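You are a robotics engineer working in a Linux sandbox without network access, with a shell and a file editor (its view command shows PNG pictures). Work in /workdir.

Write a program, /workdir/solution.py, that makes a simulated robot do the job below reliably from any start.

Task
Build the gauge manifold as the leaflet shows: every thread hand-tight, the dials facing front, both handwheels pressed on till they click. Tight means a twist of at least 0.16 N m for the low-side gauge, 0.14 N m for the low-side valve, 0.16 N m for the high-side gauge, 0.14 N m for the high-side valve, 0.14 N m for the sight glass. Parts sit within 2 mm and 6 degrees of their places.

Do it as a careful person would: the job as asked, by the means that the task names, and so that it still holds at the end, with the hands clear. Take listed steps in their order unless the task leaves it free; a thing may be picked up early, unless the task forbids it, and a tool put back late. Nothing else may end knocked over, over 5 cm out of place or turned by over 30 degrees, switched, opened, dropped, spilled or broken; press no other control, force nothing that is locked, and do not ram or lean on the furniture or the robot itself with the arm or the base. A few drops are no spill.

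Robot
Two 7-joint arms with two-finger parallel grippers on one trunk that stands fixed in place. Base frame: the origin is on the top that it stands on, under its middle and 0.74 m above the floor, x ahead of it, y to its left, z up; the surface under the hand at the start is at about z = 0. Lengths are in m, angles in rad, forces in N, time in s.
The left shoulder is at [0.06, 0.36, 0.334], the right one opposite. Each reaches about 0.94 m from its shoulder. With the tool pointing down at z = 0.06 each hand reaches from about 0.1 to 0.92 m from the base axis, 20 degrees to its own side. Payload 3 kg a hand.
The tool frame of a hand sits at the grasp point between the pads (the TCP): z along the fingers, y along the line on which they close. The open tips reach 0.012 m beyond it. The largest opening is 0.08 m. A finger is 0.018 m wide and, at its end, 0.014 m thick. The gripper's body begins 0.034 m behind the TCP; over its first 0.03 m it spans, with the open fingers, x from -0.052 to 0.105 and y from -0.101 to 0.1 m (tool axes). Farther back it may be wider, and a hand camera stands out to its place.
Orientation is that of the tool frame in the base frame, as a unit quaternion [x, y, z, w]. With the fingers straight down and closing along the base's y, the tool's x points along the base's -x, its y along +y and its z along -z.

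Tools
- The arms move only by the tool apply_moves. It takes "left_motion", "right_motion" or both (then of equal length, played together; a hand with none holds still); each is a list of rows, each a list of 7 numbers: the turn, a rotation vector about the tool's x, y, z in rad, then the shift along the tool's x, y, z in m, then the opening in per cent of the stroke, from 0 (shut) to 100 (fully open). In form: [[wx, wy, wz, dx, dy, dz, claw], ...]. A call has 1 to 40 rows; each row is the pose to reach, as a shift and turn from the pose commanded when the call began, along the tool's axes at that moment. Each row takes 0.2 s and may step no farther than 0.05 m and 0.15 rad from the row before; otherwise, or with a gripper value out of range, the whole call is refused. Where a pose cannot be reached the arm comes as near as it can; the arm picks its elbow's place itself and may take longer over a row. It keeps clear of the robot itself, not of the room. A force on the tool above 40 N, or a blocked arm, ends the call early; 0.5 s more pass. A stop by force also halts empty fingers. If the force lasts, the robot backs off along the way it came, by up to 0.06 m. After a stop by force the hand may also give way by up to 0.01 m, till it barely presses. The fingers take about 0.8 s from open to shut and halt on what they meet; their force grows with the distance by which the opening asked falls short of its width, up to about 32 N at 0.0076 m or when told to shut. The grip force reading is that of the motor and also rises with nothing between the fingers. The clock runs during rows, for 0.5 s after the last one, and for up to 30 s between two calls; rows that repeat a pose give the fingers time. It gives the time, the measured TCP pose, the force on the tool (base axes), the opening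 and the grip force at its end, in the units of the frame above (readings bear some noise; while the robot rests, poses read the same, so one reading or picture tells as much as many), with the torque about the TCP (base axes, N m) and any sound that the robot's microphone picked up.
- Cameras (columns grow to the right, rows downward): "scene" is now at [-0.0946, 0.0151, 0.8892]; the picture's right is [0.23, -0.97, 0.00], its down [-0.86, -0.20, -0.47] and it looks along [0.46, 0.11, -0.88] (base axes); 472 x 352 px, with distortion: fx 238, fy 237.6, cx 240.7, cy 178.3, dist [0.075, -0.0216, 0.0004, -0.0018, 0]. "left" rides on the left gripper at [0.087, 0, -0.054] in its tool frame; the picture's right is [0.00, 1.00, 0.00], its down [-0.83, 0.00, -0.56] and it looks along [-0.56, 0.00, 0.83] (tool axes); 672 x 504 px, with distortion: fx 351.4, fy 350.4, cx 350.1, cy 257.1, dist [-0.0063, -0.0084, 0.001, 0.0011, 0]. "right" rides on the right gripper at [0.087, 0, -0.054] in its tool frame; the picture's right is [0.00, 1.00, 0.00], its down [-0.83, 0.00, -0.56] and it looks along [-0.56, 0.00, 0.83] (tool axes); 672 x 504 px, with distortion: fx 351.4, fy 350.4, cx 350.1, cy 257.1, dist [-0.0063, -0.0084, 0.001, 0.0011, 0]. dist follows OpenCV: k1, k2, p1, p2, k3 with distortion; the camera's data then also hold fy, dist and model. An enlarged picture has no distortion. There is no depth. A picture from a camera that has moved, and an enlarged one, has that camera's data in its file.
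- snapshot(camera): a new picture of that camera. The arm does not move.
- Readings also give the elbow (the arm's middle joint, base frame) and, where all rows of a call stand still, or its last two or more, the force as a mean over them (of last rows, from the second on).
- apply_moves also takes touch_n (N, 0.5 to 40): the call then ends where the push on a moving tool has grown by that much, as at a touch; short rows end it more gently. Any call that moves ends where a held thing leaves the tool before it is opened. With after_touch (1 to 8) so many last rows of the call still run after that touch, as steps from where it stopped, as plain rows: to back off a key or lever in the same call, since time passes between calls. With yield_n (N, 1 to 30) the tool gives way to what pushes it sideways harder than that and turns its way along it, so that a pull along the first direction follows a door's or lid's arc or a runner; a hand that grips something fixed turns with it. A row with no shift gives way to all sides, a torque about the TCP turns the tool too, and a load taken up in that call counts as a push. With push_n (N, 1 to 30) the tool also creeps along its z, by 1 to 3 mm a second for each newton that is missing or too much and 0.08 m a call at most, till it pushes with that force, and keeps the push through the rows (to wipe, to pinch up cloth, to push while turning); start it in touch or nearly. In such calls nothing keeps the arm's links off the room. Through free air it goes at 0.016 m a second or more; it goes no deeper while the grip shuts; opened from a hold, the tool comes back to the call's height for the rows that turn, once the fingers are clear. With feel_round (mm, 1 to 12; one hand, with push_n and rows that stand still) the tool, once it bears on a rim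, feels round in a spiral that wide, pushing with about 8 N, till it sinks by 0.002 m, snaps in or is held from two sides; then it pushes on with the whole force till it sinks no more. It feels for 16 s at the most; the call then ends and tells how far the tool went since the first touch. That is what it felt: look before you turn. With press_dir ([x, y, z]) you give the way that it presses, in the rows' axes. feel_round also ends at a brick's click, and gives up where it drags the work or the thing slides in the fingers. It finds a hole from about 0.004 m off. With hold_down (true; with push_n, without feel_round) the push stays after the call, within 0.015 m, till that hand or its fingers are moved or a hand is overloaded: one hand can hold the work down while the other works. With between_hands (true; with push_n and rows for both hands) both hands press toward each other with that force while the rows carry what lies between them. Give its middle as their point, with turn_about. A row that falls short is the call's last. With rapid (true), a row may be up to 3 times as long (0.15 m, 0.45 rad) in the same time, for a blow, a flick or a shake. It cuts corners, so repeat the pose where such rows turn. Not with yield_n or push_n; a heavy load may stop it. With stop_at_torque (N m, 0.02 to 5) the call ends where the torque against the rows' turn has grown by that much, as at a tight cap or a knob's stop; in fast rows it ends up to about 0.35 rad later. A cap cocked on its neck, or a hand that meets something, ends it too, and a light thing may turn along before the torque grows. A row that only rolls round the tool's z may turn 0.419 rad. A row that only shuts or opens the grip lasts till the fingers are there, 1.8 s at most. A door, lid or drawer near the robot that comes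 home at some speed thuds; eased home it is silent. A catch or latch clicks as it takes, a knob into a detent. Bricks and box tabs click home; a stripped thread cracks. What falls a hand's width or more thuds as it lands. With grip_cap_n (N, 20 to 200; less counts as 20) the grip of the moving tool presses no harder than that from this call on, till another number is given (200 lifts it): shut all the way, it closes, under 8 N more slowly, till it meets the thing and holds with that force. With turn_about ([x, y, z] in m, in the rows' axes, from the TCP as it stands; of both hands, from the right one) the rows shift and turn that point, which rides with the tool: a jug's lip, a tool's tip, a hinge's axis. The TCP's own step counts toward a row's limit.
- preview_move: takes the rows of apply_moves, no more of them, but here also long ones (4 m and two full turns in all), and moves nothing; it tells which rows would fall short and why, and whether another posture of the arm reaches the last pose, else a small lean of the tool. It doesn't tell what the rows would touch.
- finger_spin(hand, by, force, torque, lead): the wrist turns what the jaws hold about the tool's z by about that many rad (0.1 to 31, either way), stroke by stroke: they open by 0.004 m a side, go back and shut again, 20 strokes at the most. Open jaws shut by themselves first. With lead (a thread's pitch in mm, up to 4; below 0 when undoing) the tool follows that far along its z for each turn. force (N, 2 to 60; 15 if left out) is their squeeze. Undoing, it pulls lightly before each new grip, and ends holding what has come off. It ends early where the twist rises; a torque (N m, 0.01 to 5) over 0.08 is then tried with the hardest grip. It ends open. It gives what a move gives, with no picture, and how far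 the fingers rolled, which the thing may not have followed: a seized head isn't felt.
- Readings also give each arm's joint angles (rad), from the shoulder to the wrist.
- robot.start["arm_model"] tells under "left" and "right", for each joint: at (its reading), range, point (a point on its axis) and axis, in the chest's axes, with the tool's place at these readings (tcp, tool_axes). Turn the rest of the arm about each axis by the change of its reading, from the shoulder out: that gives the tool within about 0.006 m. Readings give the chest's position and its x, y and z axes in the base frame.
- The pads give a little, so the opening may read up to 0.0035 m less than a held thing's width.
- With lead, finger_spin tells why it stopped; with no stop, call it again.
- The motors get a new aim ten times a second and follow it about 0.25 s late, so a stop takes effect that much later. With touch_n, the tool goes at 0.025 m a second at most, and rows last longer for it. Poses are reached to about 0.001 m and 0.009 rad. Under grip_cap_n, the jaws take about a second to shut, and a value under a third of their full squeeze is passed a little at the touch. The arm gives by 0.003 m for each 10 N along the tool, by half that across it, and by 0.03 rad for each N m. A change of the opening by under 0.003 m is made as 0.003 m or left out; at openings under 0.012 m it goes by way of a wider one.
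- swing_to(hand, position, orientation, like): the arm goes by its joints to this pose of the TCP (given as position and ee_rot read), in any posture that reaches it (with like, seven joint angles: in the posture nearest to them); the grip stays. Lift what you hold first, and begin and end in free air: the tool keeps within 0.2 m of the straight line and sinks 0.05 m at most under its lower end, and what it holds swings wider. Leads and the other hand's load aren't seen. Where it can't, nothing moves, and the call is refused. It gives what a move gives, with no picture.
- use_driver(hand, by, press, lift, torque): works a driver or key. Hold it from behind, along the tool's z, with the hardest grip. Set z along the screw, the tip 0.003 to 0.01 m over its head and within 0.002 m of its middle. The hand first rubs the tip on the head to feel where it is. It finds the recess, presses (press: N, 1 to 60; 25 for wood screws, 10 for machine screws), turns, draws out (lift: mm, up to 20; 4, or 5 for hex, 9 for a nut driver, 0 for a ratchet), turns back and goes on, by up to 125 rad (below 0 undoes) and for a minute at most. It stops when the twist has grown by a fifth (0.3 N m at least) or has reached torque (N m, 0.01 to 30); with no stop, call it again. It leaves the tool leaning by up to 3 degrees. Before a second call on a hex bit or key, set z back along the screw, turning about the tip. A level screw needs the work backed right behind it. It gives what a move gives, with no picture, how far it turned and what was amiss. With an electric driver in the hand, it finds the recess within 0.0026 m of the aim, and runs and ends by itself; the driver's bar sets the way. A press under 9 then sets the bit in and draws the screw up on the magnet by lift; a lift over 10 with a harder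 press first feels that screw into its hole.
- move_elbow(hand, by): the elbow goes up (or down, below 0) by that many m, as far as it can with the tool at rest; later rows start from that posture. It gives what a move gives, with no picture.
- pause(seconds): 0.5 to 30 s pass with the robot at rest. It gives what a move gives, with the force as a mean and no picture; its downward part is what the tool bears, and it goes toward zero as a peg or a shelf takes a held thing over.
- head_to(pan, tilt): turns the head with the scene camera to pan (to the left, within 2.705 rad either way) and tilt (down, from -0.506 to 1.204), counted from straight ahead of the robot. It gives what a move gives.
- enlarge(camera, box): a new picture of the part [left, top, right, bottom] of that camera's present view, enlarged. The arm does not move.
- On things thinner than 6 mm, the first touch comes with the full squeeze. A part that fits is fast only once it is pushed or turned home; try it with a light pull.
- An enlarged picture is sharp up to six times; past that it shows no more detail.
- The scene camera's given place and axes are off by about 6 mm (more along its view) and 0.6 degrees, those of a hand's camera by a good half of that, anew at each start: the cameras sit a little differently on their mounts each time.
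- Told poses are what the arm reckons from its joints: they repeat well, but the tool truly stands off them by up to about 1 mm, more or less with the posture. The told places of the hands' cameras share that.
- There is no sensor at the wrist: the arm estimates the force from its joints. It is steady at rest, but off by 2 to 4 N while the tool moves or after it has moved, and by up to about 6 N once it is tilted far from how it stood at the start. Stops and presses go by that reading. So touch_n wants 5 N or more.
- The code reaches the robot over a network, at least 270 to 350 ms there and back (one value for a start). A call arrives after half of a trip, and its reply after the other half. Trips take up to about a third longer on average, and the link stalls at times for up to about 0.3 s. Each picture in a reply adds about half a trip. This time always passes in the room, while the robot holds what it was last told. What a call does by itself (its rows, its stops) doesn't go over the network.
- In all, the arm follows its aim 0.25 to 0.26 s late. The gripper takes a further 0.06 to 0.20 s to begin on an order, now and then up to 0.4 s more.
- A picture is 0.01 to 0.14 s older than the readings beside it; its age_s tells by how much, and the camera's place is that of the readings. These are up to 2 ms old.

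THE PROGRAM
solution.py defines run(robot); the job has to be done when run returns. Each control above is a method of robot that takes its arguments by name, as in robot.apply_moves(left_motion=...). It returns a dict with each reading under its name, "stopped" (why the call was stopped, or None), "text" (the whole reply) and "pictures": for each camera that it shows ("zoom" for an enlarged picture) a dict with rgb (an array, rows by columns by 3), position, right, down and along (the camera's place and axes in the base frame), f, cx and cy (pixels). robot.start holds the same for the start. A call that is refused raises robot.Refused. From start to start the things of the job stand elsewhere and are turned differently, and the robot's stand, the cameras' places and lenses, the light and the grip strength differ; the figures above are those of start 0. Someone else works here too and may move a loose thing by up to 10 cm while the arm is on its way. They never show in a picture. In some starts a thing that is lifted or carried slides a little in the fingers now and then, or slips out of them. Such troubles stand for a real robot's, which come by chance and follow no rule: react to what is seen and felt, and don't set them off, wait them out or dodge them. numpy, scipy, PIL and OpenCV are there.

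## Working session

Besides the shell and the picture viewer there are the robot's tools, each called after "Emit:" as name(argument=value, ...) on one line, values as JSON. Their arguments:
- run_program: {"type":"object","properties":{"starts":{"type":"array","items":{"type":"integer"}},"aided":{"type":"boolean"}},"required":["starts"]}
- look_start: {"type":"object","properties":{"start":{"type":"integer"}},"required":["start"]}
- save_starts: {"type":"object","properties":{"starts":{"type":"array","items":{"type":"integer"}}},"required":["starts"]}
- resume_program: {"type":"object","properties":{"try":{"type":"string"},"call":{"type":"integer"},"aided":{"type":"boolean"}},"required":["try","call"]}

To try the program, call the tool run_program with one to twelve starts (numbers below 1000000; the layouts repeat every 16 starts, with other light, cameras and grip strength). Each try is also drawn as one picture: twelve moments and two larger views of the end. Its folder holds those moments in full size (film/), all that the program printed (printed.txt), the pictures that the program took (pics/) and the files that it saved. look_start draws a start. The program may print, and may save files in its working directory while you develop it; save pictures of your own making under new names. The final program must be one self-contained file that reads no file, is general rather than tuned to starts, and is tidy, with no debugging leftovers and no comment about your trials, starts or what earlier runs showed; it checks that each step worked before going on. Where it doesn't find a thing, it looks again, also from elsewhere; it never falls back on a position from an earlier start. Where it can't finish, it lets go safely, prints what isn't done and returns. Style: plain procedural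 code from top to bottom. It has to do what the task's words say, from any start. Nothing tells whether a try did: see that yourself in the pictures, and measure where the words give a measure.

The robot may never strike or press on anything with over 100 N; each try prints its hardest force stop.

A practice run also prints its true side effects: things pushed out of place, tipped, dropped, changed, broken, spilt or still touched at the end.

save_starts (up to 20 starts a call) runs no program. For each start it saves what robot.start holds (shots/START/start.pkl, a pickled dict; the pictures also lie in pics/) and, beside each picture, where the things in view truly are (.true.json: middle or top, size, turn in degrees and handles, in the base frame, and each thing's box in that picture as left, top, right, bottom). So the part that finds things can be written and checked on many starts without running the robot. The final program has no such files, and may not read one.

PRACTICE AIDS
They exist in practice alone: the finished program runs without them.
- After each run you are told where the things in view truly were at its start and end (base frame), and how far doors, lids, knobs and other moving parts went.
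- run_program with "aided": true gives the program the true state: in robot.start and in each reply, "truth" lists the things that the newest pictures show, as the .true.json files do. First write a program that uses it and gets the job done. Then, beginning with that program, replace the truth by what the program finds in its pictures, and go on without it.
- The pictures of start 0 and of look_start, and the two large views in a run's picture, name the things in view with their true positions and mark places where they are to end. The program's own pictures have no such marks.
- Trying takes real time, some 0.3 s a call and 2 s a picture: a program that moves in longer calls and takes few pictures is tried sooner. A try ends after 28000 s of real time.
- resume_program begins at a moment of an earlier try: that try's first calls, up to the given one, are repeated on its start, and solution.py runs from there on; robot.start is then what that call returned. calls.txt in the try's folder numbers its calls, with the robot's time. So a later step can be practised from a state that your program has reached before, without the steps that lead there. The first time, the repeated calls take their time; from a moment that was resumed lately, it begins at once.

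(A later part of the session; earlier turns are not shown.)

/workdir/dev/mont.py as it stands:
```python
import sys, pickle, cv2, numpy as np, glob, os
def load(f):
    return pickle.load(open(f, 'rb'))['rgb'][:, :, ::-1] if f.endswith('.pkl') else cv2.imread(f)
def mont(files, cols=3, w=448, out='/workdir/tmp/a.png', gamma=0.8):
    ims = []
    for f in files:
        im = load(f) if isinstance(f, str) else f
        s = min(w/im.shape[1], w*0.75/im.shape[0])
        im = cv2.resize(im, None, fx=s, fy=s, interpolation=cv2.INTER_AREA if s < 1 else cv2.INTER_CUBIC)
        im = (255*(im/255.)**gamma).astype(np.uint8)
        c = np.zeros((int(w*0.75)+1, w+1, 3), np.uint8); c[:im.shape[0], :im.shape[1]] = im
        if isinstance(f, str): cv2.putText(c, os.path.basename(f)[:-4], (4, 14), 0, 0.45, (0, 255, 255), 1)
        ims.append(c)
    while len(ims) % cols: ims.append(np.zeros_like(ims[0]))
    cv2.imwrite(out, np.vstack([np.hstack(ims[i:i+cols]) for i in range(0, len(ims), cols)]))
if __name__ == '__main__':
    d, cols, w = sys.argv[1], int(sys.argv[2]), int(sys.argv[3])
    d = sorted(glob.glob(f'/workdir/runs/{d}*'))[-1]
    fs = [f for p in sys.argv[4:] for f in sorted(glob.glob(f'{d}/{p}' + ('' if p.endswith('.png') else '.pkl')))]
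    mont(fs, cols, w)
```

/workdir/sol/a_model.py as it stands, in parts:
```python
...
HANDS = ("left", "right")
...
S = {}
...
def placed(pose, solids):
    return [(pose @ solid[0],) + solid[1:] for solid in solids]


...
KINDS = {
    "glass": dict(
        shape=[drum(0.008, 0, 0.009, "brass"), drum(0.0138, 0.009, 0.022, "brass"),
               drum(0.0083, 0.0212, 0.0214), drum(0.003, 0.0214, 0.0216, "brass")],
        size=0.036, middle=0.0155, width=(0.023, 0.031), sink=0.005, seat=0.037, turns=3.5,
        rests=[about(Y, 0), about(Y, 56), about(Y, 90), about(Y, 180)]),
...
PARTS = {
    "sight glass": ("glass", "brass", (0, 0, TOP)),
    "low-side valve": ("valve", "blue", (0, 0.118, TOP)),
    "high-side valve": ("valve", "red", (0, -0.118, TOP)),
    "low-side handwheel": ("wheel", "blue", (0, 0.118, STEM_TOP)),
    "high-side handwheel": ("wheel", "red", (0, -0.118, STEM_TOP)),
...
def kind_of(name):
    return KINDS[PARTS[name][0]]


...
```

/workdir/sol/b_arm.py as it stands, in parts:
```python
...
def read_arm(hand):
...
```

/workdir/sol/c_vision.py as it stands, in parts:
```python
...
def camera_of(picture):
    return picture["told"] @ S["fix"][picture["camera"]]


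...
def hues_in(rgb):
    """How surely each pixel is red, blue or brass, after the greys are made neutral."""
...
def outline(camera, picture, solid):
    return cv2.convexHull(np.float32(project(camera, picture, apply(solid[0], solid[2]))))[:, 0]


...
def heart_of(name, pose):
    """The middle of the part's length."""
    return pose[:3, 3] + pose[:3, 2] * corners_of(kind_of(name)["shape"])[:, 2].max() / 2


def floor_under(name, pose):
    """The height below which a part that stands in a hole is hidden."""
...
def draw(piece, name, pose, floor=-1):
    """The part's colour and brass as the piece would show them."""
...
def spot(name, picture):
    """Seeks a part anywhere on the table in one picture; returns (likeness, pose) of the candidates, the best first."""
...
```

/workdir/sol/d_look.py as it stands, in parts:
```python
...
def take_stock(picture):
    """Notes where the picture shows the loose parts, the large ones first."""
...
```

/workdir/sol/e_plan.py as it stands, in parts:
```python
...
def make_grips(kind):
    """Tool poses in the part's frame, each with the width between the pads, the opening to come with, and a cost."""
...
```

```bash
cd /workdir; cat > dev/pr.sh <<'E'
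#!/bin/bash
# pr.sh RUN : shortened log
d=$(ls -d /workdir/runs/${1}* | tail -1); sed 's/the force on the tool changed by as much as was asked; the/touch/; s/the torque grew by the amount asked; the commanded pose is/torque/; s/apply_moves //; s/ cpu 0\.[0-9]//; s/-side//; s/ \[\] / /' $d/printed.txt | cut -c1-${2:-190}
E
dev/pr.sh 020 | head -90
```

```text
[6s #8] find_leaflet [0.515 0.009 0.   ] 2.0
[6s #8] take_stock p1 cpu 9.6
[60s #27] align_cameras misfit 0.25 bench [ 0.3549  0.07   -0.0006] yaw 0.59 scene [ 5.8 -2.1 -3.7 -1.9 -4.6 -8.2] right [-2.2  3.7 -3.1  7.4  2.5 -8. ] left [  3.    0.1   4.2   1.9   4.  -
[60s #27] find_leaflet [ 0.5165  0.0136 -0.0006] 2.6
[60s #27] take_stock p1 cpu 9.7
[76s #35] take_stock p10 cpu 9.5
[100s #41] look_closely low gauge True p13 scores [0.99 0.97] at [0.4518 0.1936 0.0117] tilt 89 ERR [-0.2 -0.4 -1.3] ttilt 90 tyaw 169.0 yaw -102
[100s #41] plan low gauge left cost 4.3 lean 40/53 across 0.063 open 0.080 gc 1.3 goal [0.4079 0.2655 0.0094]
[117s #49] pick_up low gauge p14 scores [0.99 0.99 0.97] w 0.0627
[125s #52] glance low gauge p15 0.97 at [0.4068 0.2646 0.0943] tilt 2 ERR [-1.2 -1.4 -0.7] ttilt 1 tyaw -27.0 yaw 60 moved [-0.7 -0.6 -1. ]
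[128s #54] lower_into True depth 0.0082 off [ 0.2 -0.5]
[131s #57] glance low gauge p16 0.95 at [0.408  0.2655 0.052 ] tilt 0 ERR [-1.  -0.5 -0. ] ttilt 0 tyaw -27.0 yaw 61 moved [ 0.1 -0.  -2.5]
[137s #65] take_stock p17 cpu 7.4
[158s #71] look_closely high gauge True p20 scores [0.94 0.92] at [ 0.4106 -0.1246  0.0506] tilt 1 ERR [ 0.6  0.4 -1.4] ttilt 0 tyaw -90.0 yaw 0
[164s #79] take_stock p21 cpu 5.0
[183s #85] look_closely sight glass True p24 scores [0.93 0.94] at [ 0.4329 -0.0323  0.0113] tilt 6 ERR [ 0.9 -0.3  0.3] ttilt 0 tyaw 29.0 yaw 1
[183s #85] plan sight glass left cost 0.6 lean 15/20 across 0.028 open 0.043 gc 0.1 goal [0.3549 0.07   0.0404]
[198s #92] pick_up sight glass p25 scores [0.92 0.93 0.94] w 0.0266
[203s #95] glance sight glass p26 0.94 at [0.3548 0.0692 0.0897] tilt 7 ERR [-0.2 -0.8 -1.3] ttilt 6 tyaw -76.0 yaw -104 moved [-0.4 -0.4 -1.7]
[207s #97] lower_into True depth 0.0058 off [-0.1 -0.6]
[210s #100] glance sight glass p27 0.94 at [0.3551 0.0692 0.0492] tilt 2 ERR [ 0.1 -0.8 -1.8] ttilt 0 tyaw -76.0 yaw -104 moved [ 0.1 -0.7 -2.3]
[210s #100] plan_over sight glass left sweep 180
[292s #135]   stop finger_spin {} the twist at the wrist rose to the torque asked for z 0.0598 w 0.0416 F [-1.1, -1.1, -0.8]
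[294s #138] glance sight glass p28 0.94 at [0.3551 0.0699 0.0476] tilt 1 ERR [ 0.1 -0.1 -0.4] ttilt 0 tyaw -72.0 yaw -3 moved [ 0.2 -0.1  0.2]
[294s #138] screw_in sight glass turned 3.43
[294s #138] install sight glass DONE cpu 10.0
[299s #146] take_stock p29 cpu 2.8
[316s #152] look_closely low valve False p32 scores [0.62 0.68] at [ 0.1736  0.0608 -0.0106] tilt 8 ERR [ -6.4 -82.2 -21.6] ttilt 90 tyaw -13.0 yaw 1
[334s #160] look_closely low valve True p35 scores [0.94 0.95] at [0.18   0.1427 0.0114] tilt 88 ERR [-0.  -0.3  0.4] ttilt 90 tyaw -13.0 yaw -14
[334s #160] plan low valve right cost 2.5 lean 38/50 across 0.024 open 0.039 gc 0.1 goal [0.3537 0.188  0.0394]
[347s #167] pick_up low valve p36 scores [0.95 0.94 0.95] w 0.0243
[354s #170] glance low valve p37 0.92 at [0.3522 0.1894 0.1018] tilt 3 ERR [-0.8  1.4  0.8] ttilt 1 tyaw -45.0 yaw 135 moved [-1.   0.9  0.4]
[358s #172]   stop {'touch_n': 6}  touch  z 0.0686 w 0.0243 F [-0.2, -0.9, -1.5]
[362s #173]   stop {'push_n': 8, 'feel_round': 4}  it sank and bears again, or is held from two sides; the com z 0.0611 w 0.0243 F [0.7, -0.5, 1.4]
[362s #173] lower_into True depth 0.0065 off [-0.4  1.7]
[365s #176] glance low valve p38 0.00 at [0.3537 0.188  0.0584] tilt 0 ERR [-1.3 -0.  -0.6] ttilt 0 tyaw -44.0 yaw 136 moved [0. 0. 0.]
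[372s #180] look_closely low valve True p40 scores [0.91 0.92] at [0.3553 0.188  0.0602] tilt 2 ERR [ 0.3 -0.   1.2] ttilt 0 tyaw -44.0 yaw 18
[372s #180] plan_over low valve right sweep 60
[500s #259]   stop finger_spin {} the twist at the wrist rose to the torque asked for z 0.0619 w 0.0342 F [0.3, -1.3, -0.1]
[503s #262] glance low valve p41 0.89 at [0.3541 0.1878 0.0566] tilt 5 ERR [-0.9 -0.2  0.6] ttilt 0 tyaw -39.0 yaw 145 moved [ 0.3 -0.2  1.2]
[503s #262] screw_in low valve turned 3.06
[503s #262] install low valve DONE cpu 7.9
[509s #270] take_stock p42 cpu 1.8
[524s #276] look_closely high valve True p45 scores [0.92 0.9 ] at [0.2522 0.0861 0.0109] tilt 92 ERR [-0.8 -0.9 -0.1] ttilt 90 tyaw -124.0 yaw -123
[524s #276] plan high valve left cost 5.3 lean 32/60 across 0.024 open 0.039 gc 0.1 goal [ 0.3561 -0.048   0.0394]
high valve - it is no longer where it was
[539s #284] look_closely high valve False p48 scores [0. 0.] at [ 0.249   0.0976 -0.0486] tilt 10 ERR [ 14.  -64.4 -59.6] ttilt 90 tyaw -124.0 yaw 34
[544s #292] take_stock p49 cpu 1.9
[564s #299] look_closely high valve True p52 scores [0.95 0.93] at [0.2345 0.1624 0.0106] tilt 90 ERR [-0.5  0.4 -0.4] ttilt 90 tyaw -124.0 yaw -125
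[564s #299] plan high valve right cost 4.3 lean 40/50 across 0.024 open 0.039 gc 0.1 goal [ 0.3561 -0.048   0.0394]
[579s #306] pick_up high valve p53 scores [0.89 0.95 0.93] w 0.0243
[586s #310] glance high valve p54 0.00 at [ 0.3572 -0.0476  0.0994] tilt 0 ERR [ 0.2 -0.6 -0.6] ttilt 0 tyaw 46.0 yaw -134 moved [0. 0. 0.]
high valve - it sits badly in the fingers
[586s #310] plan high valve right cost 2.1 lean 40/40 across 0.0243 open 0.040 gc 0.1 goal [ 0.1707 -0.07    0.0104]
[594s #313] glance high valve p55 0.94 at [ 0.181  -0.0527  0.052 ] tilt 89 ERR [ 0.  -0.7  0. ] ttilt 90 tyaw 23.0 yaw 60 moved [-0.1 -0.2  0.5]
[597s #314]   stop {'touch_n': 6}  touch  z 0.0152 w 0.0243 F [2.0, -1.9, -0.7]
[615s #323] look_closely high valve True p57 scores [0.88 0.94] at [ 0.1815 -0.0516  0.0109] tilt 88 ERR [-0.5 -0.6 -0.1] ttilt 90 tyaw 60.0 yaw 64
[615s #323] plan high valve left cost 3.9 lean 38/50 across 0.024 open 0.039 gc 0.1 goal [ 0.3561 -0.048   0.0394]
[631s #330] pick_up high valve p58 scores [0.88 0.89 0.93] w 0.0243
high valve - swing_to was refused: it found no way there; nothing moved
[631s #330] plan high valve left cost 1.9 lean 40/40 across 0.0243 open 0.040 gc 0.1 goal [ 0.1707 -0.0336  0.0104]
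[635s #332] glance high valve p59 0.94 at [ 0.1813 -0.0515  0.0503] tilt 89 ERR [ 0.3 -0.5  0.3] ttilt 92 tyaw -61.0 yaw -59 moved [-0.3 -0.1  0.1]
[638s #333]   stop {'touch_n': 6}  touch  z 0.0165 w 0.0243 F [-1.8, 2.2, 2.8]
[647s #339] look_closely high valve True p61 scores [0.94 0.94] at [ 0.1802 -0.0521  0.0108] tilt 88 ERR [ 0.2 -1.1 -0.2] ttilt 90 tyaw -60.0 yaw -59
[647s #339] plan high valve left cost 3.6 lean 38/50 across 0.024 open 0.039 gc 0.1 goal [ 0.3561 -0.048   0.0394]
[660s #346] pick_up high valve p62 scores [0.89 0.94 0.94] w 0.0243
[666s #349] glance high valve p63 0.00 at [ 0.3558 -0.0485  0.1001] tilt 0 ERR [ 0.8 -0.5  0.1] ttilt 2 tyaw 45.0 yaw -135 moved [0. 0. 0.]
high valve - it sits badly in the fingers
[666s #349] plan high valve left cost 2.6 lean 40/40 across 0.0243 open 0.040 gc 0.1 goal [0.3387 0.3595 0.0104]
high valve - swing_to was refused: it found no way there; nothing moved
[666s #349] plan high valve left cost 3.8 lean 40/40 across 0.0243 open 0.040 gc 0.1 goal [0.3387 0.3595 0.0104]
high valve - swing_to was refused: it found no way there; nothing moved
[666s #349] plan high valve left cost 3.6 lean 40/40 across 0.0243 open 0.040 gc 0.1 goal [0.4137 0.3603 0.0104]
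[676s #353] glance high valve p64 0.94 at [0.4317 0.371  0.05  ] tilt 89 ERR [-0.3 -0.   0. ] ttilt 92 tyaw 36.0 yaw 30 moved [-0.5 -0.1 -0. ]
[679s #354]   stop {'touch_n': 6}  touch  z 0.0174 w 0.0243 F [0.4, 0.3, -0.1]
[692s #360] look_closely high valve True p66 scores [0.89 0.92] at [0.4317 0.3698 0.0106] tilt 91 ERR [ 0.7 -0.2 -0.4] ttilt 90 tyaw 30.0 yaw 22
[692s #360] plan high valve left cost 5.3 lean 31/60 across 0.024 open 0.039 gc 0.1 goal [ 0.3561 -0.048   0.0394]
[707s #367] pick_up high valve p67 scores [0.92 0.89 0.92] w 0.0243
[715s #371] glance high valve p68 0.96 at [ 0.3572 -0.0483  0.1004] tilt 1 ERR [ 0.2 -0.3  0.4] ttilt 1 tyaw -180.0 yaw 1 moved [-0.7 -0.1  0. ]
[719s #373]   stop {'touch_n': 6}  touch  z 0.0602 w 0.0243 F [-1.3, -1.8, 2.8]
[719s #373] lower_into True depth 0.0052 off [0.1 0.3]
[722s #376] glance high valve p69 0.88 at [ 0.3565 -0.0476  0.0581] tilt 4 ERR [ 1.5  0.4 -0.9] ttilt 0 tyaw -168.0 yaw 10 moved [ 0.4  0.4 -0.3]
[722s #376] plan_over high valve left sweep 60
[857s #456]   stop finger_spin {} the twist at the wrist rose to the torque asked for z 0.0619 w 0.0342 F [0.8, 1.2, 1.6]
[860s #459] glance high valve p70 0.91 at [ 0.3558 -0.0483  0.0566] tilt 4 ERR [ 0.8 -0.3  0.6] ttilt 0 tyaw -166.0 yaw 16 moved [-0.3 -0.3  1.2]
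[860s #459] screw_in high valve turned 3.04
[860s #459] install high valve DONE cpu 2.2
[866s #467] take_stock p71
[884s #473] look_closely low handwheel True p74 scores [0.91 0.9 ] at [0.1742 0.0565 0.0073] tilt 1 ERR [-0.8 -0.5 -0.7] ttilt 0 tyaw 66.0 yaw 6
[884s #473] plan low handwheel right cost 1.2 lean 11/10 across 0.037 open 0.052 gc 0.1 goal [0.3537 0.188  0.0704]
```

View /workdir/runs/020_start2/film.png

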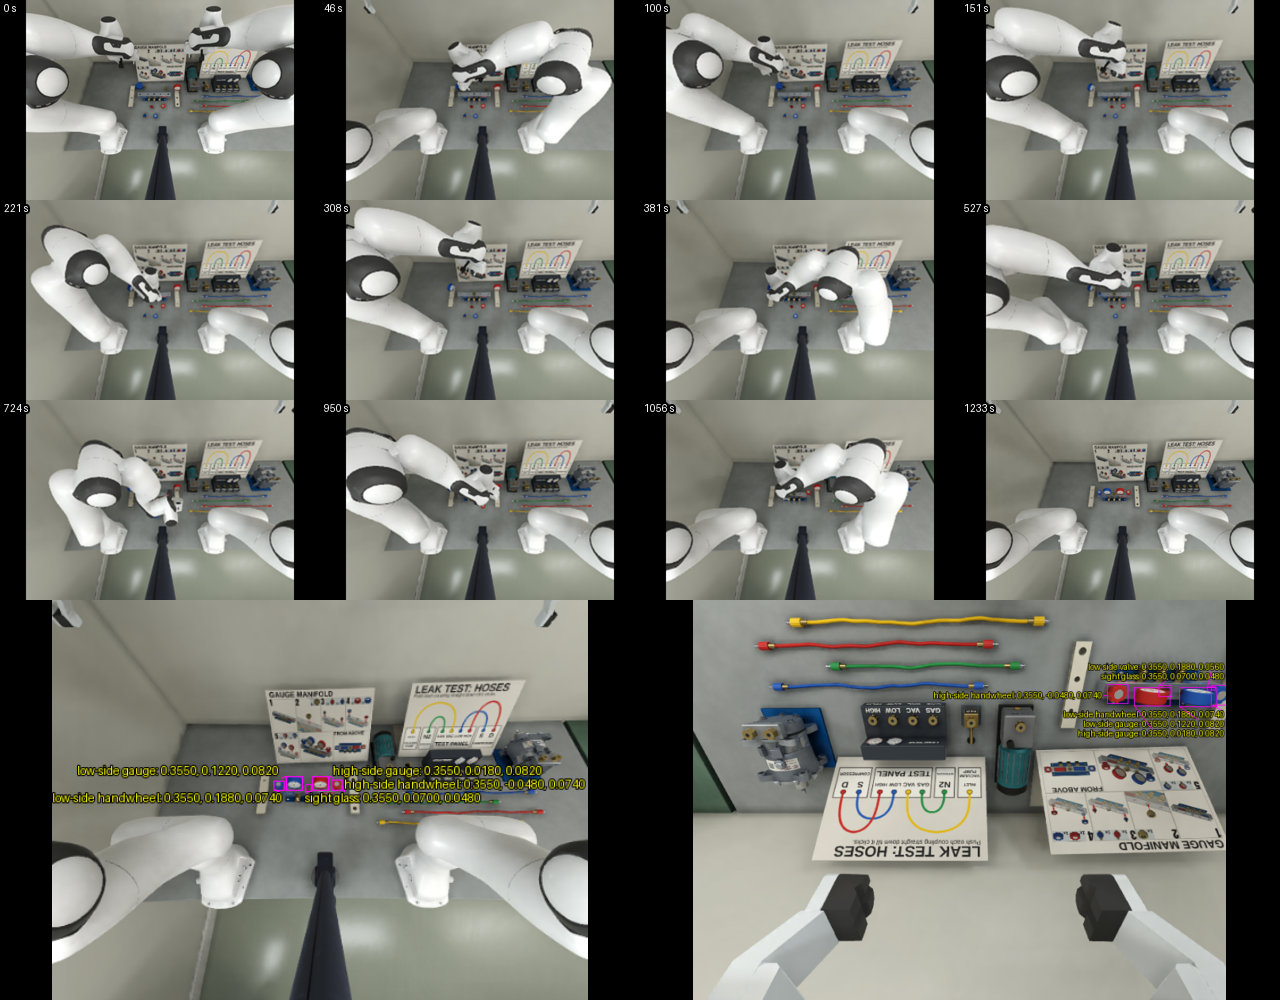

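```bash
cd /workdir; cat > dev/off.py <<'E'
"""offline access to the solution's functions with a saved picture's state"""
import glob, pickle, sys, time
exec(''.join(open(f).read() for f in sorted(glob.glob('/workdir/sol/[a-f]_*.py'))))
sys.path.insert(0,'/workdir/dev')
from mont import mont
np.set_printoptions(precision=4, suppress=True, linewidth=170)
def rd(run): return sorted(glob.glob(f'/workdir/runs/{run}*'))[-1]
def P(run,i,state=True):
    p=pickle.load(open(f'{rd(run)}/p{i:03d}.pkl','rb')); p['hues']=hues_in(p['rgb'])
    if state: S.update({k:v for k,v in p['state'].items() if v is not None}); S['held']=p['state']['held']; S['views']={}
    return p
def over(p,name=None,pose=None,k=1):
    im=np.ascontiguousarray(p['rgb'][:,:,::-1]).copy()
    for n,q in ([(name,pose)] if name else S['at'].items()):
        for s in placed(q,kind_of(n)['shape']): cv2.polylines(im,[np.int32(outline(camera_of(p),p,s)*8)],True,(0,255,0),k,cv2.LINE_AA,3)
    return im
def pieceim(pc,name,pose):
    m=draw(pc,name,pose,floor_under(name,pose)); out=[]
    for c in (0,1): out.append(np.dstack([1-pc['trust'][c],m[c],pc['seen'][c]]))
    return cv2.resize((np.hstack(out)*255).astype(np.uint8),None,fx=3,fy=3,interpolation=cv2.INTER_NEAREST)
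def arms(k=0):
    st=pickle.load(open(f'/workdir/shots/{k}/start.pkl','rb'));S['reply']=st;S['arm']={h:read_arm(h) for h in HANDS}
    S.update(doubt=0,dice=np.random.default_rng(0),parked=set(HANDS),grips={k:make_grips(k) for k in KINDS})
E
cat > dev/t1.py <<'E'
exec(open('/workdir/dev/off.py').read())
p=P('020',10); S['at']={}
ims=[]
for n in PARTS:
    t=time.time(); f=spot(n,p); print(n,[(round(float(s),2),heart_of(n,q).round(3)) for s,q in f],round(time.time()-t,1))
take_stock(p); print(S['at'].keys())
ims=[over(p),(np.dstack([p['hues'][k] for k in ('blue','brass','red')])*255).astype(np.uint8)]
ims+=[P('020',i)['rgb'][:,:,::-1] for i in (38,54)]
mont(ims,2,800)
E
python dev/t1.py; grep -A8 -m1 take_stock runs/020_start2/printed.txt | cut -c1-150
```

```text
sight glass [(0.0, array([0.46 , 0.179, 0.01 ])), (0.0, array([ 0.45 , -0.019,  0.01 ])), (0.0, array([ 0.423, -0.114,  0.01 ])), (0.0, array([0.275, 0.114, 0.01 ])), (0.0, array([0.256, 0.085, 0.01 ])), (0.0, array([0.208, 0.15 , 0.01 ])), (0.0, array([0.175, 0.157, 0.01 ]))] 3.2
low-side valve [(0.0, array([0.487, 0.237, 0.01 ])), (0.0, array([0.19 , 0.154, 0.01 ])), (0.0, array([0.188, 0.07 , 0.01 ]))] 1.2
high-side valve [(0.0, array([ 0.479, -0.11 ,  0.01 ])), (0.0, array([0.275, 0.01 , 0.01 ])), (0.0, array([0.266, 0.1  , 0.01 ]))] 1.2
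low-side handwheel [(0.0, array([0.491, 0.239, 0.008])), (0.0, array([0.19 , 0.155, 0.008])), (0.0, array([0.189, 0.07 , 0.008]))] 0.9
high-side handwheel [(0.0, array([ 0.48 , -0.111,  0.008])), (0.0, array([0.277, 0.011, 0.008])), (0.0, array([0.267, 0.1  , 0.008]))] 0.9
low-side gauge [(0.0, array([0.488, 0.238, 0.012])), (0.0, array([0.188, 0.07 , 0.012]))] 1.1
high-side gauge [(0.0, array([ 0.476, -0.111,  0.012])), (0.0, array([0.275, 0.01 , 0.012])), (0.0, array([0.265, 0.099, 0.012]))] 1.6
dict_keys([])
[6s #8] take_stock p1 cpu 9.6
[60s #27] align_cameras misfit 0.25 bench [ 0.3549  0.07   -0.0006] yaw 0.59 scene [ 5.8 -2.1 -3.7 -1.9 -4.6 -8.2] right [-2.2  3.7 -3.1  7.4  2.5 -8.
[60s #27] find_leaflet [ 0.5165  0.0136 -0.0006] 2.6 cpu 0.3
[60s #27] take_stock p1 cpu 9.7
[76s #35] take_stock p10 cpu 9.5
[100s #41] look_closely low-side gauge True p13 scores [0.99 0.97] at [0.4518 0.1936 0.0117] tilt 89 ERR [-0.2 -0.4 -1.3] ttilt 90 tyaw 169.0 yaw -102
[100s #41] plan low-side gauge left cost 4.3 lean 40/53 across 0.063 open 0.080 gc 1.3 goal [0.4079 0.2655 0.0094] cpu 0.2
[117s #49] pick_up low-side gauge p14 scores [0.99 0.99 0.97] w 0.0627 cpu 0.2
[125s #52] glance low-side gauge p15 0.97 at [0.4068 0.2646 0.0943] tilt 2 ERR [-1.2 -1.4 -0.7] ttilt 1 tyaw -27.0 yaw 60 moved [-0.7 -0.6 -1. ] cpu 0
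```

View /workdir/tmp/a.png

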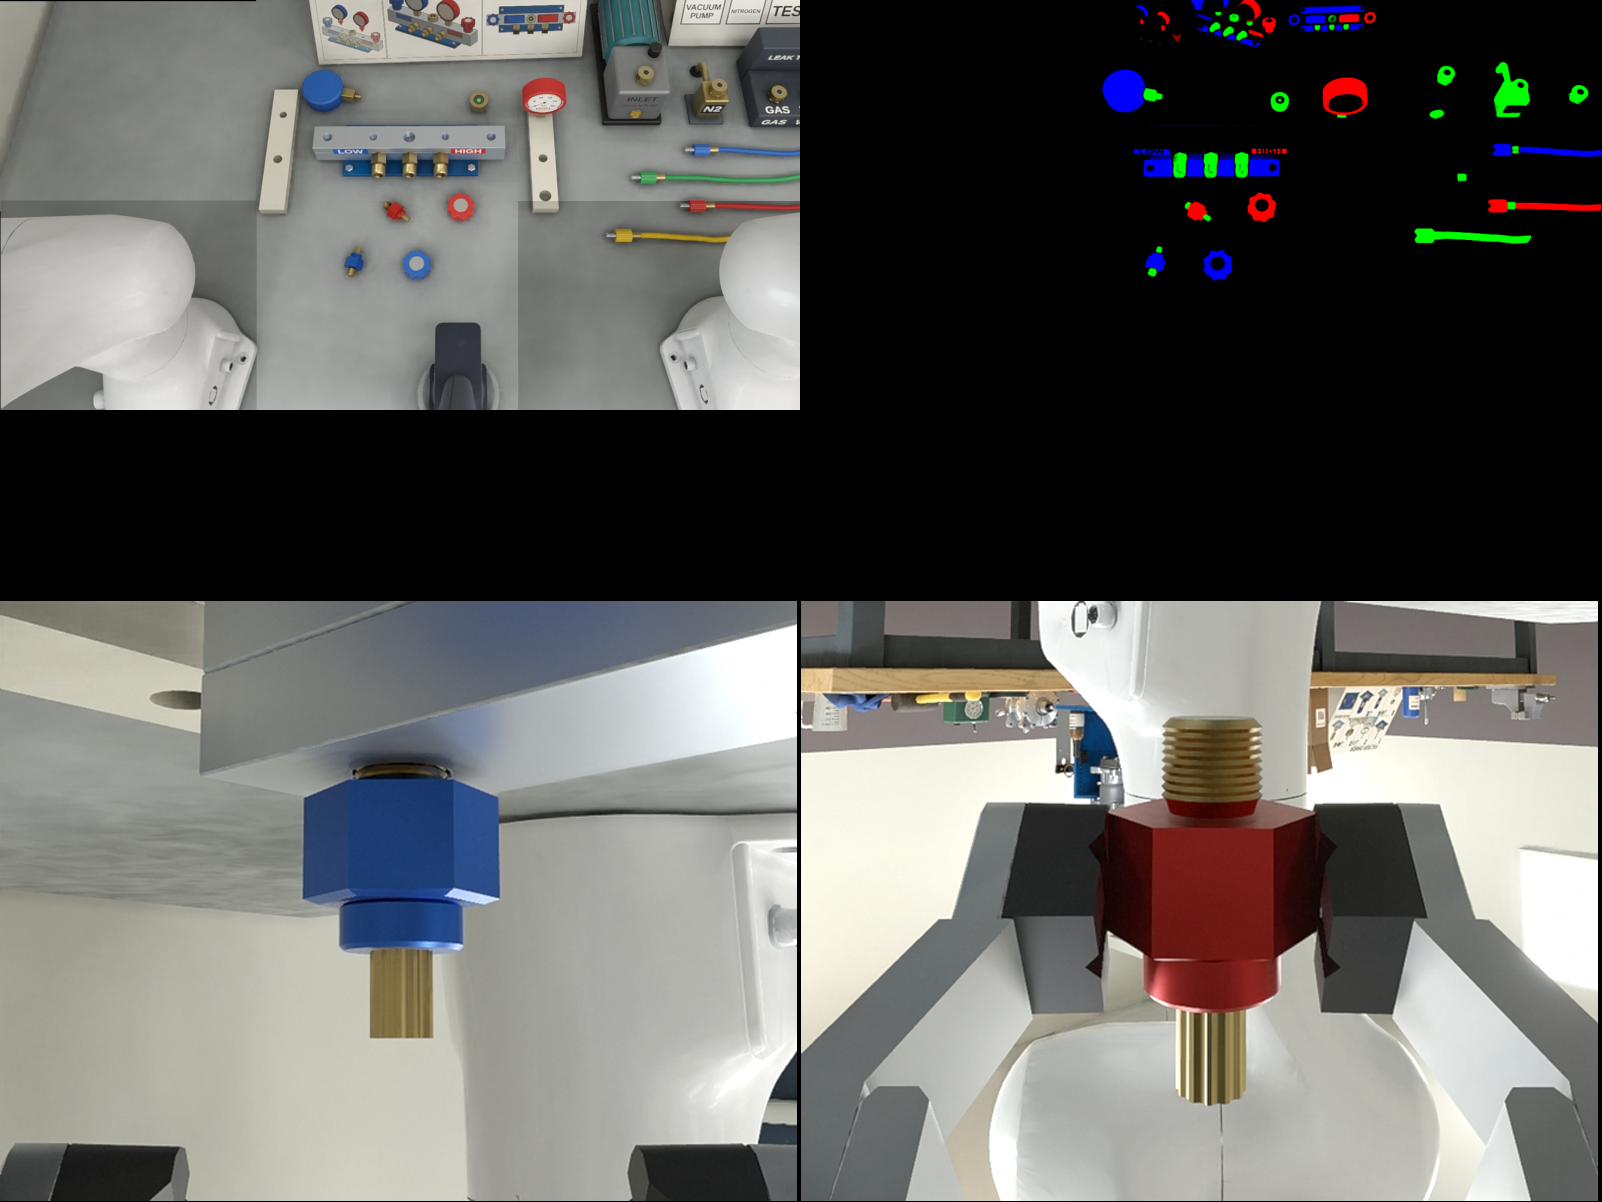

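```bash
cd /workdir && wc -l sol/*.py dev/* && cat sol/a_model.py
```

```text
  221 sol/a_model.py
  195 sol/b_arm.py
  333 sol/c_vision.py
  148 sol/d_look.py
  145 sol/e_plan.py
  288 sol/f_task.py
  119 dev/base0.py
    4 dev/build.sh
    1 dev/cal0.npy
   18 dev/col.py
   26 dev/e1.py
   17 dev/e2.py
   24 dev/e3.py
   13 dev/e4.py
   12 dev/fit1.py
   31 dev/fit2.py
   42 dev/geo.py
   47 dev/hooks.py
   20 dev/mont.py
   23 dev/off.py
   25 dev/ov.py
   13 dev/ov2.py
    3 dev/pr.sh
    9 dev/t1.py
   26 dev/t_arm.py
   37 dev/tri.py
 1840 total
"""Builds the gauge manifold in the leaflet's order: sight glass, valves, handwheels, gauges.

Poses are 4 x 4 matrices in the base frame. A part's own z runs from its foot up its axis, and a
gauge's dial faces along its own -x. The bench's frame lies on the table under the manifold's middle.
"""
import itertools

import cv2
import numpy as np
from scipy.ndimage import gaussian_filter, map_coordinates
from scipy.optimize import least_squares
from scipy.spatial.transform import Rotation

X, Y, Z = np.eye(3)
PI = np.pi
HANDS = ("left", "right")
inv = np.linalg.inv
norm = np.linalg.norm

# What the program knows: the robot's latest reply, the cameras, the arms, the bench and the parts.
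S = {}


class Setback(Exception):
    """A step did not work out; the part is looked at again and the step is planned anew."""


# ---------------------------------------------------------------- poses and solids

def frame(position=(0, 0, 0), turn=(0, 0, 0)):
    """Pose(s) from position(s) and rotation vector(s)."""
    position, turn = np.broadcast_arrays(np.array(position, float), np.array(turn, float))
    pose = np.zeros(position.shape[:-1] + (4, 4))
    pose[..., :3, :3] = Rotation.from_rotvec(turn.reshape(-1, 3).copy()).as_matrix().reshape(position.shape + (3,))
    pose[..., :3, 3] = position
    pose[..., 3, 3] = 1
    return pose


def about(axis, degrees):
    return frame(turn=np.multiply.outer(np.radians(degrees), axis))


def along(axis, length):
    return frame(np.multiply.outer(length, axis))


def apply(pose, points):
    return points @ np.swapaxes(pose[..., :3, :3], -1, -2) + pose[..., None, :3, 3]


def turn_of(pose):
    return Rotation.from_matrix(pose[..., :3, :3]).as_rotvec()


def tilt_of(pose):
    """Degrees between a pose's z and the vertical."""
    return np.degrees(np.arccos(np.clip(pose[..., 2, 2], -1, 1)))


def yaw_of(pose):
    return np.degrees(np.arctan2(pose[1, 0] - pose[0, 1], pose[0, 0] + pose[1, 1]))


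def box(x0, x1, y0, y1, z0, z1, paint="", at=np.eye(4)):
    """A solid is (pose, half sizes, corners, whether it is round, paint)."""
    low, high = np.array([x0, y0, z0]), np.array([x1, y1, z1])
    half = (high - low) / 2
    return at @ frame(low + half), half, half * list(itertools.product((-1, 1), repeat=3)), False, paint


def drum(radius, z0, z1, paint="", at=np.eye(4), sides=24):
    half = np.array([radius, radius, (z1 - z0) / 2])
    angles = np.arange(sides) * 2 * PI / sides
    corners = half * [(np.sin(a), np.cos(a), end) for a in angles for end in (-1, 1)]
    return at @ along(Z, (z0 + z1) / 2), half, corners, True, paint


def placed(pose, solids):
    return [(pose @ solid[0],) + solid[1:] for solid in solids]


def corners_of(solids):
    return np.vstack([apply(solid[0], solid[2]) for solid in solids])


def gap(points, solids):
    """Distance from each point to the nearest solid, up to 0.15 m; below 0 inside one."""
    flat = np.ascontiguousarray(points.reshape(-1, 3).T, np.float32)
    nearest = np.full(flat.shape[1], 0.15, np.float32)
    low, high = flat.min(1, initial=9), flat.max(1, initial=-9)
    for pose, half, _, is_round, _ in solids:
        extent = np.abs(pose[:3, :3]) @ half + 0.15
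        if (pose[:3, 3] - extent > high).any() or (pose[:3, 3] + extent < low).any():
            continue
        local = np.abs(np.float32(pose[:3, :3].T) @ (flat - np.float32(pose[:3, 3:])))
        if is_round:
            local = np.stack([np.sqrt(local[0] ** 2 + local[1] ** 2), local[2]])
        out = local - np.float32(half[-len(local):, None])
        distance = np.sqrt((np.maximum(out, 0) ** 2).sum(0)) + np.minimum(out.max(0), 0)
        np.minimum(nearest, distance, out=nearest)
    return nearest.reshape(points.shape[:-1])


# ---------------------------------------------------------------- the parts, the bench and the robot

DIAL = along(Z, 0.0605) @ about(Y, -90)
# middle: height at which the part is gripped; rests: how it can lie on the table, the handiest way first;
# sink: how far it drops into its hole; seat: height of its foot when it is home; turns: of its thread.
KINDS = {
    "glass": dict(
        shape=[drum(0.008, 0, 0.009, "brass"), drum(0.0138, 0.009, 0.022, "brass"),
               drum(0.0083, 0.0212, 0.0214), drum(0.003, 0.0214, 0.0216, "brass")],
        size=0.036, middle=0.0155, width=(0.023, 0.031), sink=0.005, seat=0.037, turns=3.5,
        rests=[about(Y, 0), about(Y, 56), about(Y, 90), about(Y, 180)]),
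    "valve": dict(
        shape=[drum(0.006, 0, 0.0095, "brass"), drum(0.0127, 0.011, 0.024, "colour", sides=6),
               drum(0.0075, 0.024, 0.030, "colour"), drum(0.004, 0.030, 0.042, "brass")],
        size=0.052, middle=0.0175, width=(0.017, 0.028), sink=0.008, seat=0.035, turns=3.0,
        rests=[about(Y, 90), about(Y, 0)]),
    "wheel": dict(
        shape=[drum(0.0182, 0, 0.016, "colour"), drum(0.0095, 0.016, 0.0162)],
        size=0.044, middle=0.008, width=(0.031, 0.041), sink=0.010, seat=0.066,
        rests=[about(Y, 0), about(Y, 90), about(Y, 180)]),
    "gauge": dict(
        shape=[drum(0.005, 0, 0.010, "brass"), box(-0.007, 0.007, -0.007, 0.007, 0.010, 0.029, "brass"),
               drum(0.0315, -0.013, 0.013, "colour", DIAL), drum(0.027, 0.013, 0.0132, "", DIAL)],
        size=0.125, middle=0.0605, width=(0.022, 0.029), sink=0.007, seat=0.036, turns=3.0,
        rests=[about(Y, 90), about(Y, -90), about(X, 64), about(X, -64), about(Y, 0)]),
}

TOP = 0.046
STEM_TOP = 0.077
RACK_TOP = 0.016
# In the leaflet's order: kind, colour and the mouth of the part's place in the bench's frame.
PARTS = {
    "sight glass": ("glass", "brass", (0, 0, TOP)),
    "low-side valve": ("valve", "blue", (0, 0.118, TOP)),
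    "high-side valve": ("valve", "red", (0, -0.118, TOP)),
    "low-side handwheel": ("wheel", "blue", (0, 0.118, STEM_TOP)),
    "high-side handwheel": ("wheel", "red", (0, -0.118, STEM_TOP)),
    "low-side gauge": ("gauge", "blue", (0, 0.052, TOP)),
    "high-side gauge": ("gauge", "red", (0, -0.052, TOP)),
}
GAUGE_RACKS = [(0.055, 0.195, RACK_TOP), (0.055, -0.195, RACK_TOP)]

# The flat tops that the cameras are aligned on: rectangles (x0, x1, y0, y1, z) and holes (x, y, z, radius).
TOPS = [(-0.018, 0.018, -0.138, 0.138, TOP), (-0.1, 0.1, 0.177, 0.213, RACK_TOP), (-0.1, 0.1, -0.213, -0.177, RACK_TOP)]
HOLES = ([(0, 0, TOP, 0.0082), (-0.08, -0.195, RACK_TOP, 0.0082)]
         + [(0, side * y, TOP, radius) for side in (-1, 1) for y, radius in ((0.052, 0.0051), (0.118, 0.0062))]
         + [(x, side * 0.195, RACK_TOP, radius) for side in (-1, 1) for x, radius in ((0.055, 0.0051), (-0.02, 0.0062))])

BOARD = box(0, 0.012, -0.212, 0.212, 0, 0.304, "any", about(Y, 29))
MANIFOLD = [box(-0.041, 0.041, -0.099, 0.099, 0, 0.007, "blue"), box(-0.018, 0.018, -0.138, 0.138, 0.006, TOP, "mirror")]
MANIFOLD += [drum(0.0105, 0.018, 0.056, "brass", frame((0, y, 0.026), -Y * PI / 2)) for y in (-0.045, 0, 0.045)]
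RACKS = [box(x0, x1, y0, y1, 0, z) for x0, x1, y0, y1, z in TOPS[1:]]
# The leak tester beside the racks: pump, nitrogen tap, panel, four hoses and their chart.
TESTER = [box(0.028, 0.25, -0.387, -0.288, 0, 0.013), box(0.043, 0.265, -0.382, -0.295, 0, 0.088, "any"),
          box(0.055, 0.124, -0.37, -0.32, 0, 0.102, "any"), box(0.035, 0.14, -0.48, -0.423, 0, 0.07, "any"),
          box(0.04, 0.17, -0.76, -0.505, 0, 0.12, "any")]
TESTER += [box(x - 0.013, x + 0.013, -0.9, y, 0, 0.017, "any")
           for x, y in ((-0.138, -0.276), (-0.093, -0.386), (-0.048, -0.321), (-0.003, -0.406))]
TESTER += placed(frame((0.187, -0.62, 0)), [BOARD])
ROOM = [box(-2, 2, -2, 2, -1, 0), box(0.385, 2, -2, 2, 0, 2), box(-2, 2, 0.615, 2, 0, 2)]

# The camera's post and the arms' pedestals.
STANDS = [drum(0.048, 0, 0.07), box(-0.12, 0.045, -0.04, 0.04, 0.06, 0.11), drum(0.028, 0.1, 1.0, "", about(Y, -8))]
for side in (-1, 1):
    STANDS += [drum(0.08, 0, 0.14, "", frame((0.06, side * 0.36, 0))), drum(0.065, 0, 0.08, "", frame((-0.01, side * 0.32, 0))),
               drum(0.065, 0.14, 0.24, "", frame((0.06, side * 0.36, 0))), drum(0.11, 0.24, 0.42, "", frame((0.06, side * 0.36, 0)))]
PARKED = {hand: frame((0.3, side * 0.38, 0.68), Y * PI) for hand, side in zip(HANDS, (1, -1))}
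PARKED_ARM = {hand: [box(-0.2, 0.12, -0.12, 0.12, 0.42, 1.1, "", along(Y, pose[1, 3])),
                     box(0.12, 0.38, -0.11, 0.11, 0.66, 1.1, "", along(Y, pose[1, 3]))] for hand, pose in PARKED.items()}

# The hand as balls (x, y, z, radius) in the tool's frame; a finger's y counts from its pad.
FINGER = np.array([(x, y, z, 0.003) for x in (-0.006, 0, 0.006) for y in (0.003, 0.011) for z in (0.009, 0.002, -0.005)]
                  + [(0, 0.013, -0.014, 0.009), (0, 0.018, -0.026, 0.011)])
PALM = np.array([(x, y, -0.043, 0.012) for x in (-0.008, 0.008) for y in np.linspace(-0.092, 0.092, 13)]
                + [(0, y, -0.078, 0.032) for y in np.linspace(-0.076, 0.076, 7)]
                + [(-0.046, y, z, 0.009) for y in (-0.011, 0, 0.011) for z in (-0.052, -0.066, -0.079)]
                + [(0.089, 0, -0.066, 0.025), (0.06, 0, -0.081, 0.012), (0, 0, -0.14, 0.052), (0, 0, -0.185, 0.052)]
                + [(x, y, -0.128, 0.032) for x in (-0.016, 0.016) for y in (-0.07, 0.07)])


def kind_of(name):
    return KINDS[PARTS[name][0]]


def mouth_of(name):
    return S["bench"] @ frame(PARTS[name][2])


def middle_of(name, pose):
    return apply(pose, Z[None] * kind_of(name)["middle"])[..., 0, :]


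def things(*left_out):
    """The solids on the table: the bench's fixtures, the leaflet and the parts whose places are known."""
    solids = placed(S["bench"], MANIFOLD + RACKS + TESTER) + placed(S["leaflet"], [BOARD]) + STANDS
    for name, pose in S["at"].items():
        if name not in left_out:
            solids += [solid[:4] + (PARTS[name][1] if solid[4] == "colour" else solid[4],)
                       for solid in placed(pose, kind_of(name)["shape"])]
    return solids


def obstacles(*left_out):
    if "bench" not in S:
        return STANDS + [box(0.3, 2, -2, 2, 0, 0.26)]
    return things(*left_out) + placed(S["bench"], ROOM)


def hand_balls(opening):
    finger = FINGER + [0, opening / 2, 0, 0]
    return np.vstack([finger, finger * [1, -1, 1, 1], PALM])


def clearance(tools, balls, solids):
    return (gap(apply(tools, balls[:, :3]), solids) - balls[:, 3]).min(-1)
```

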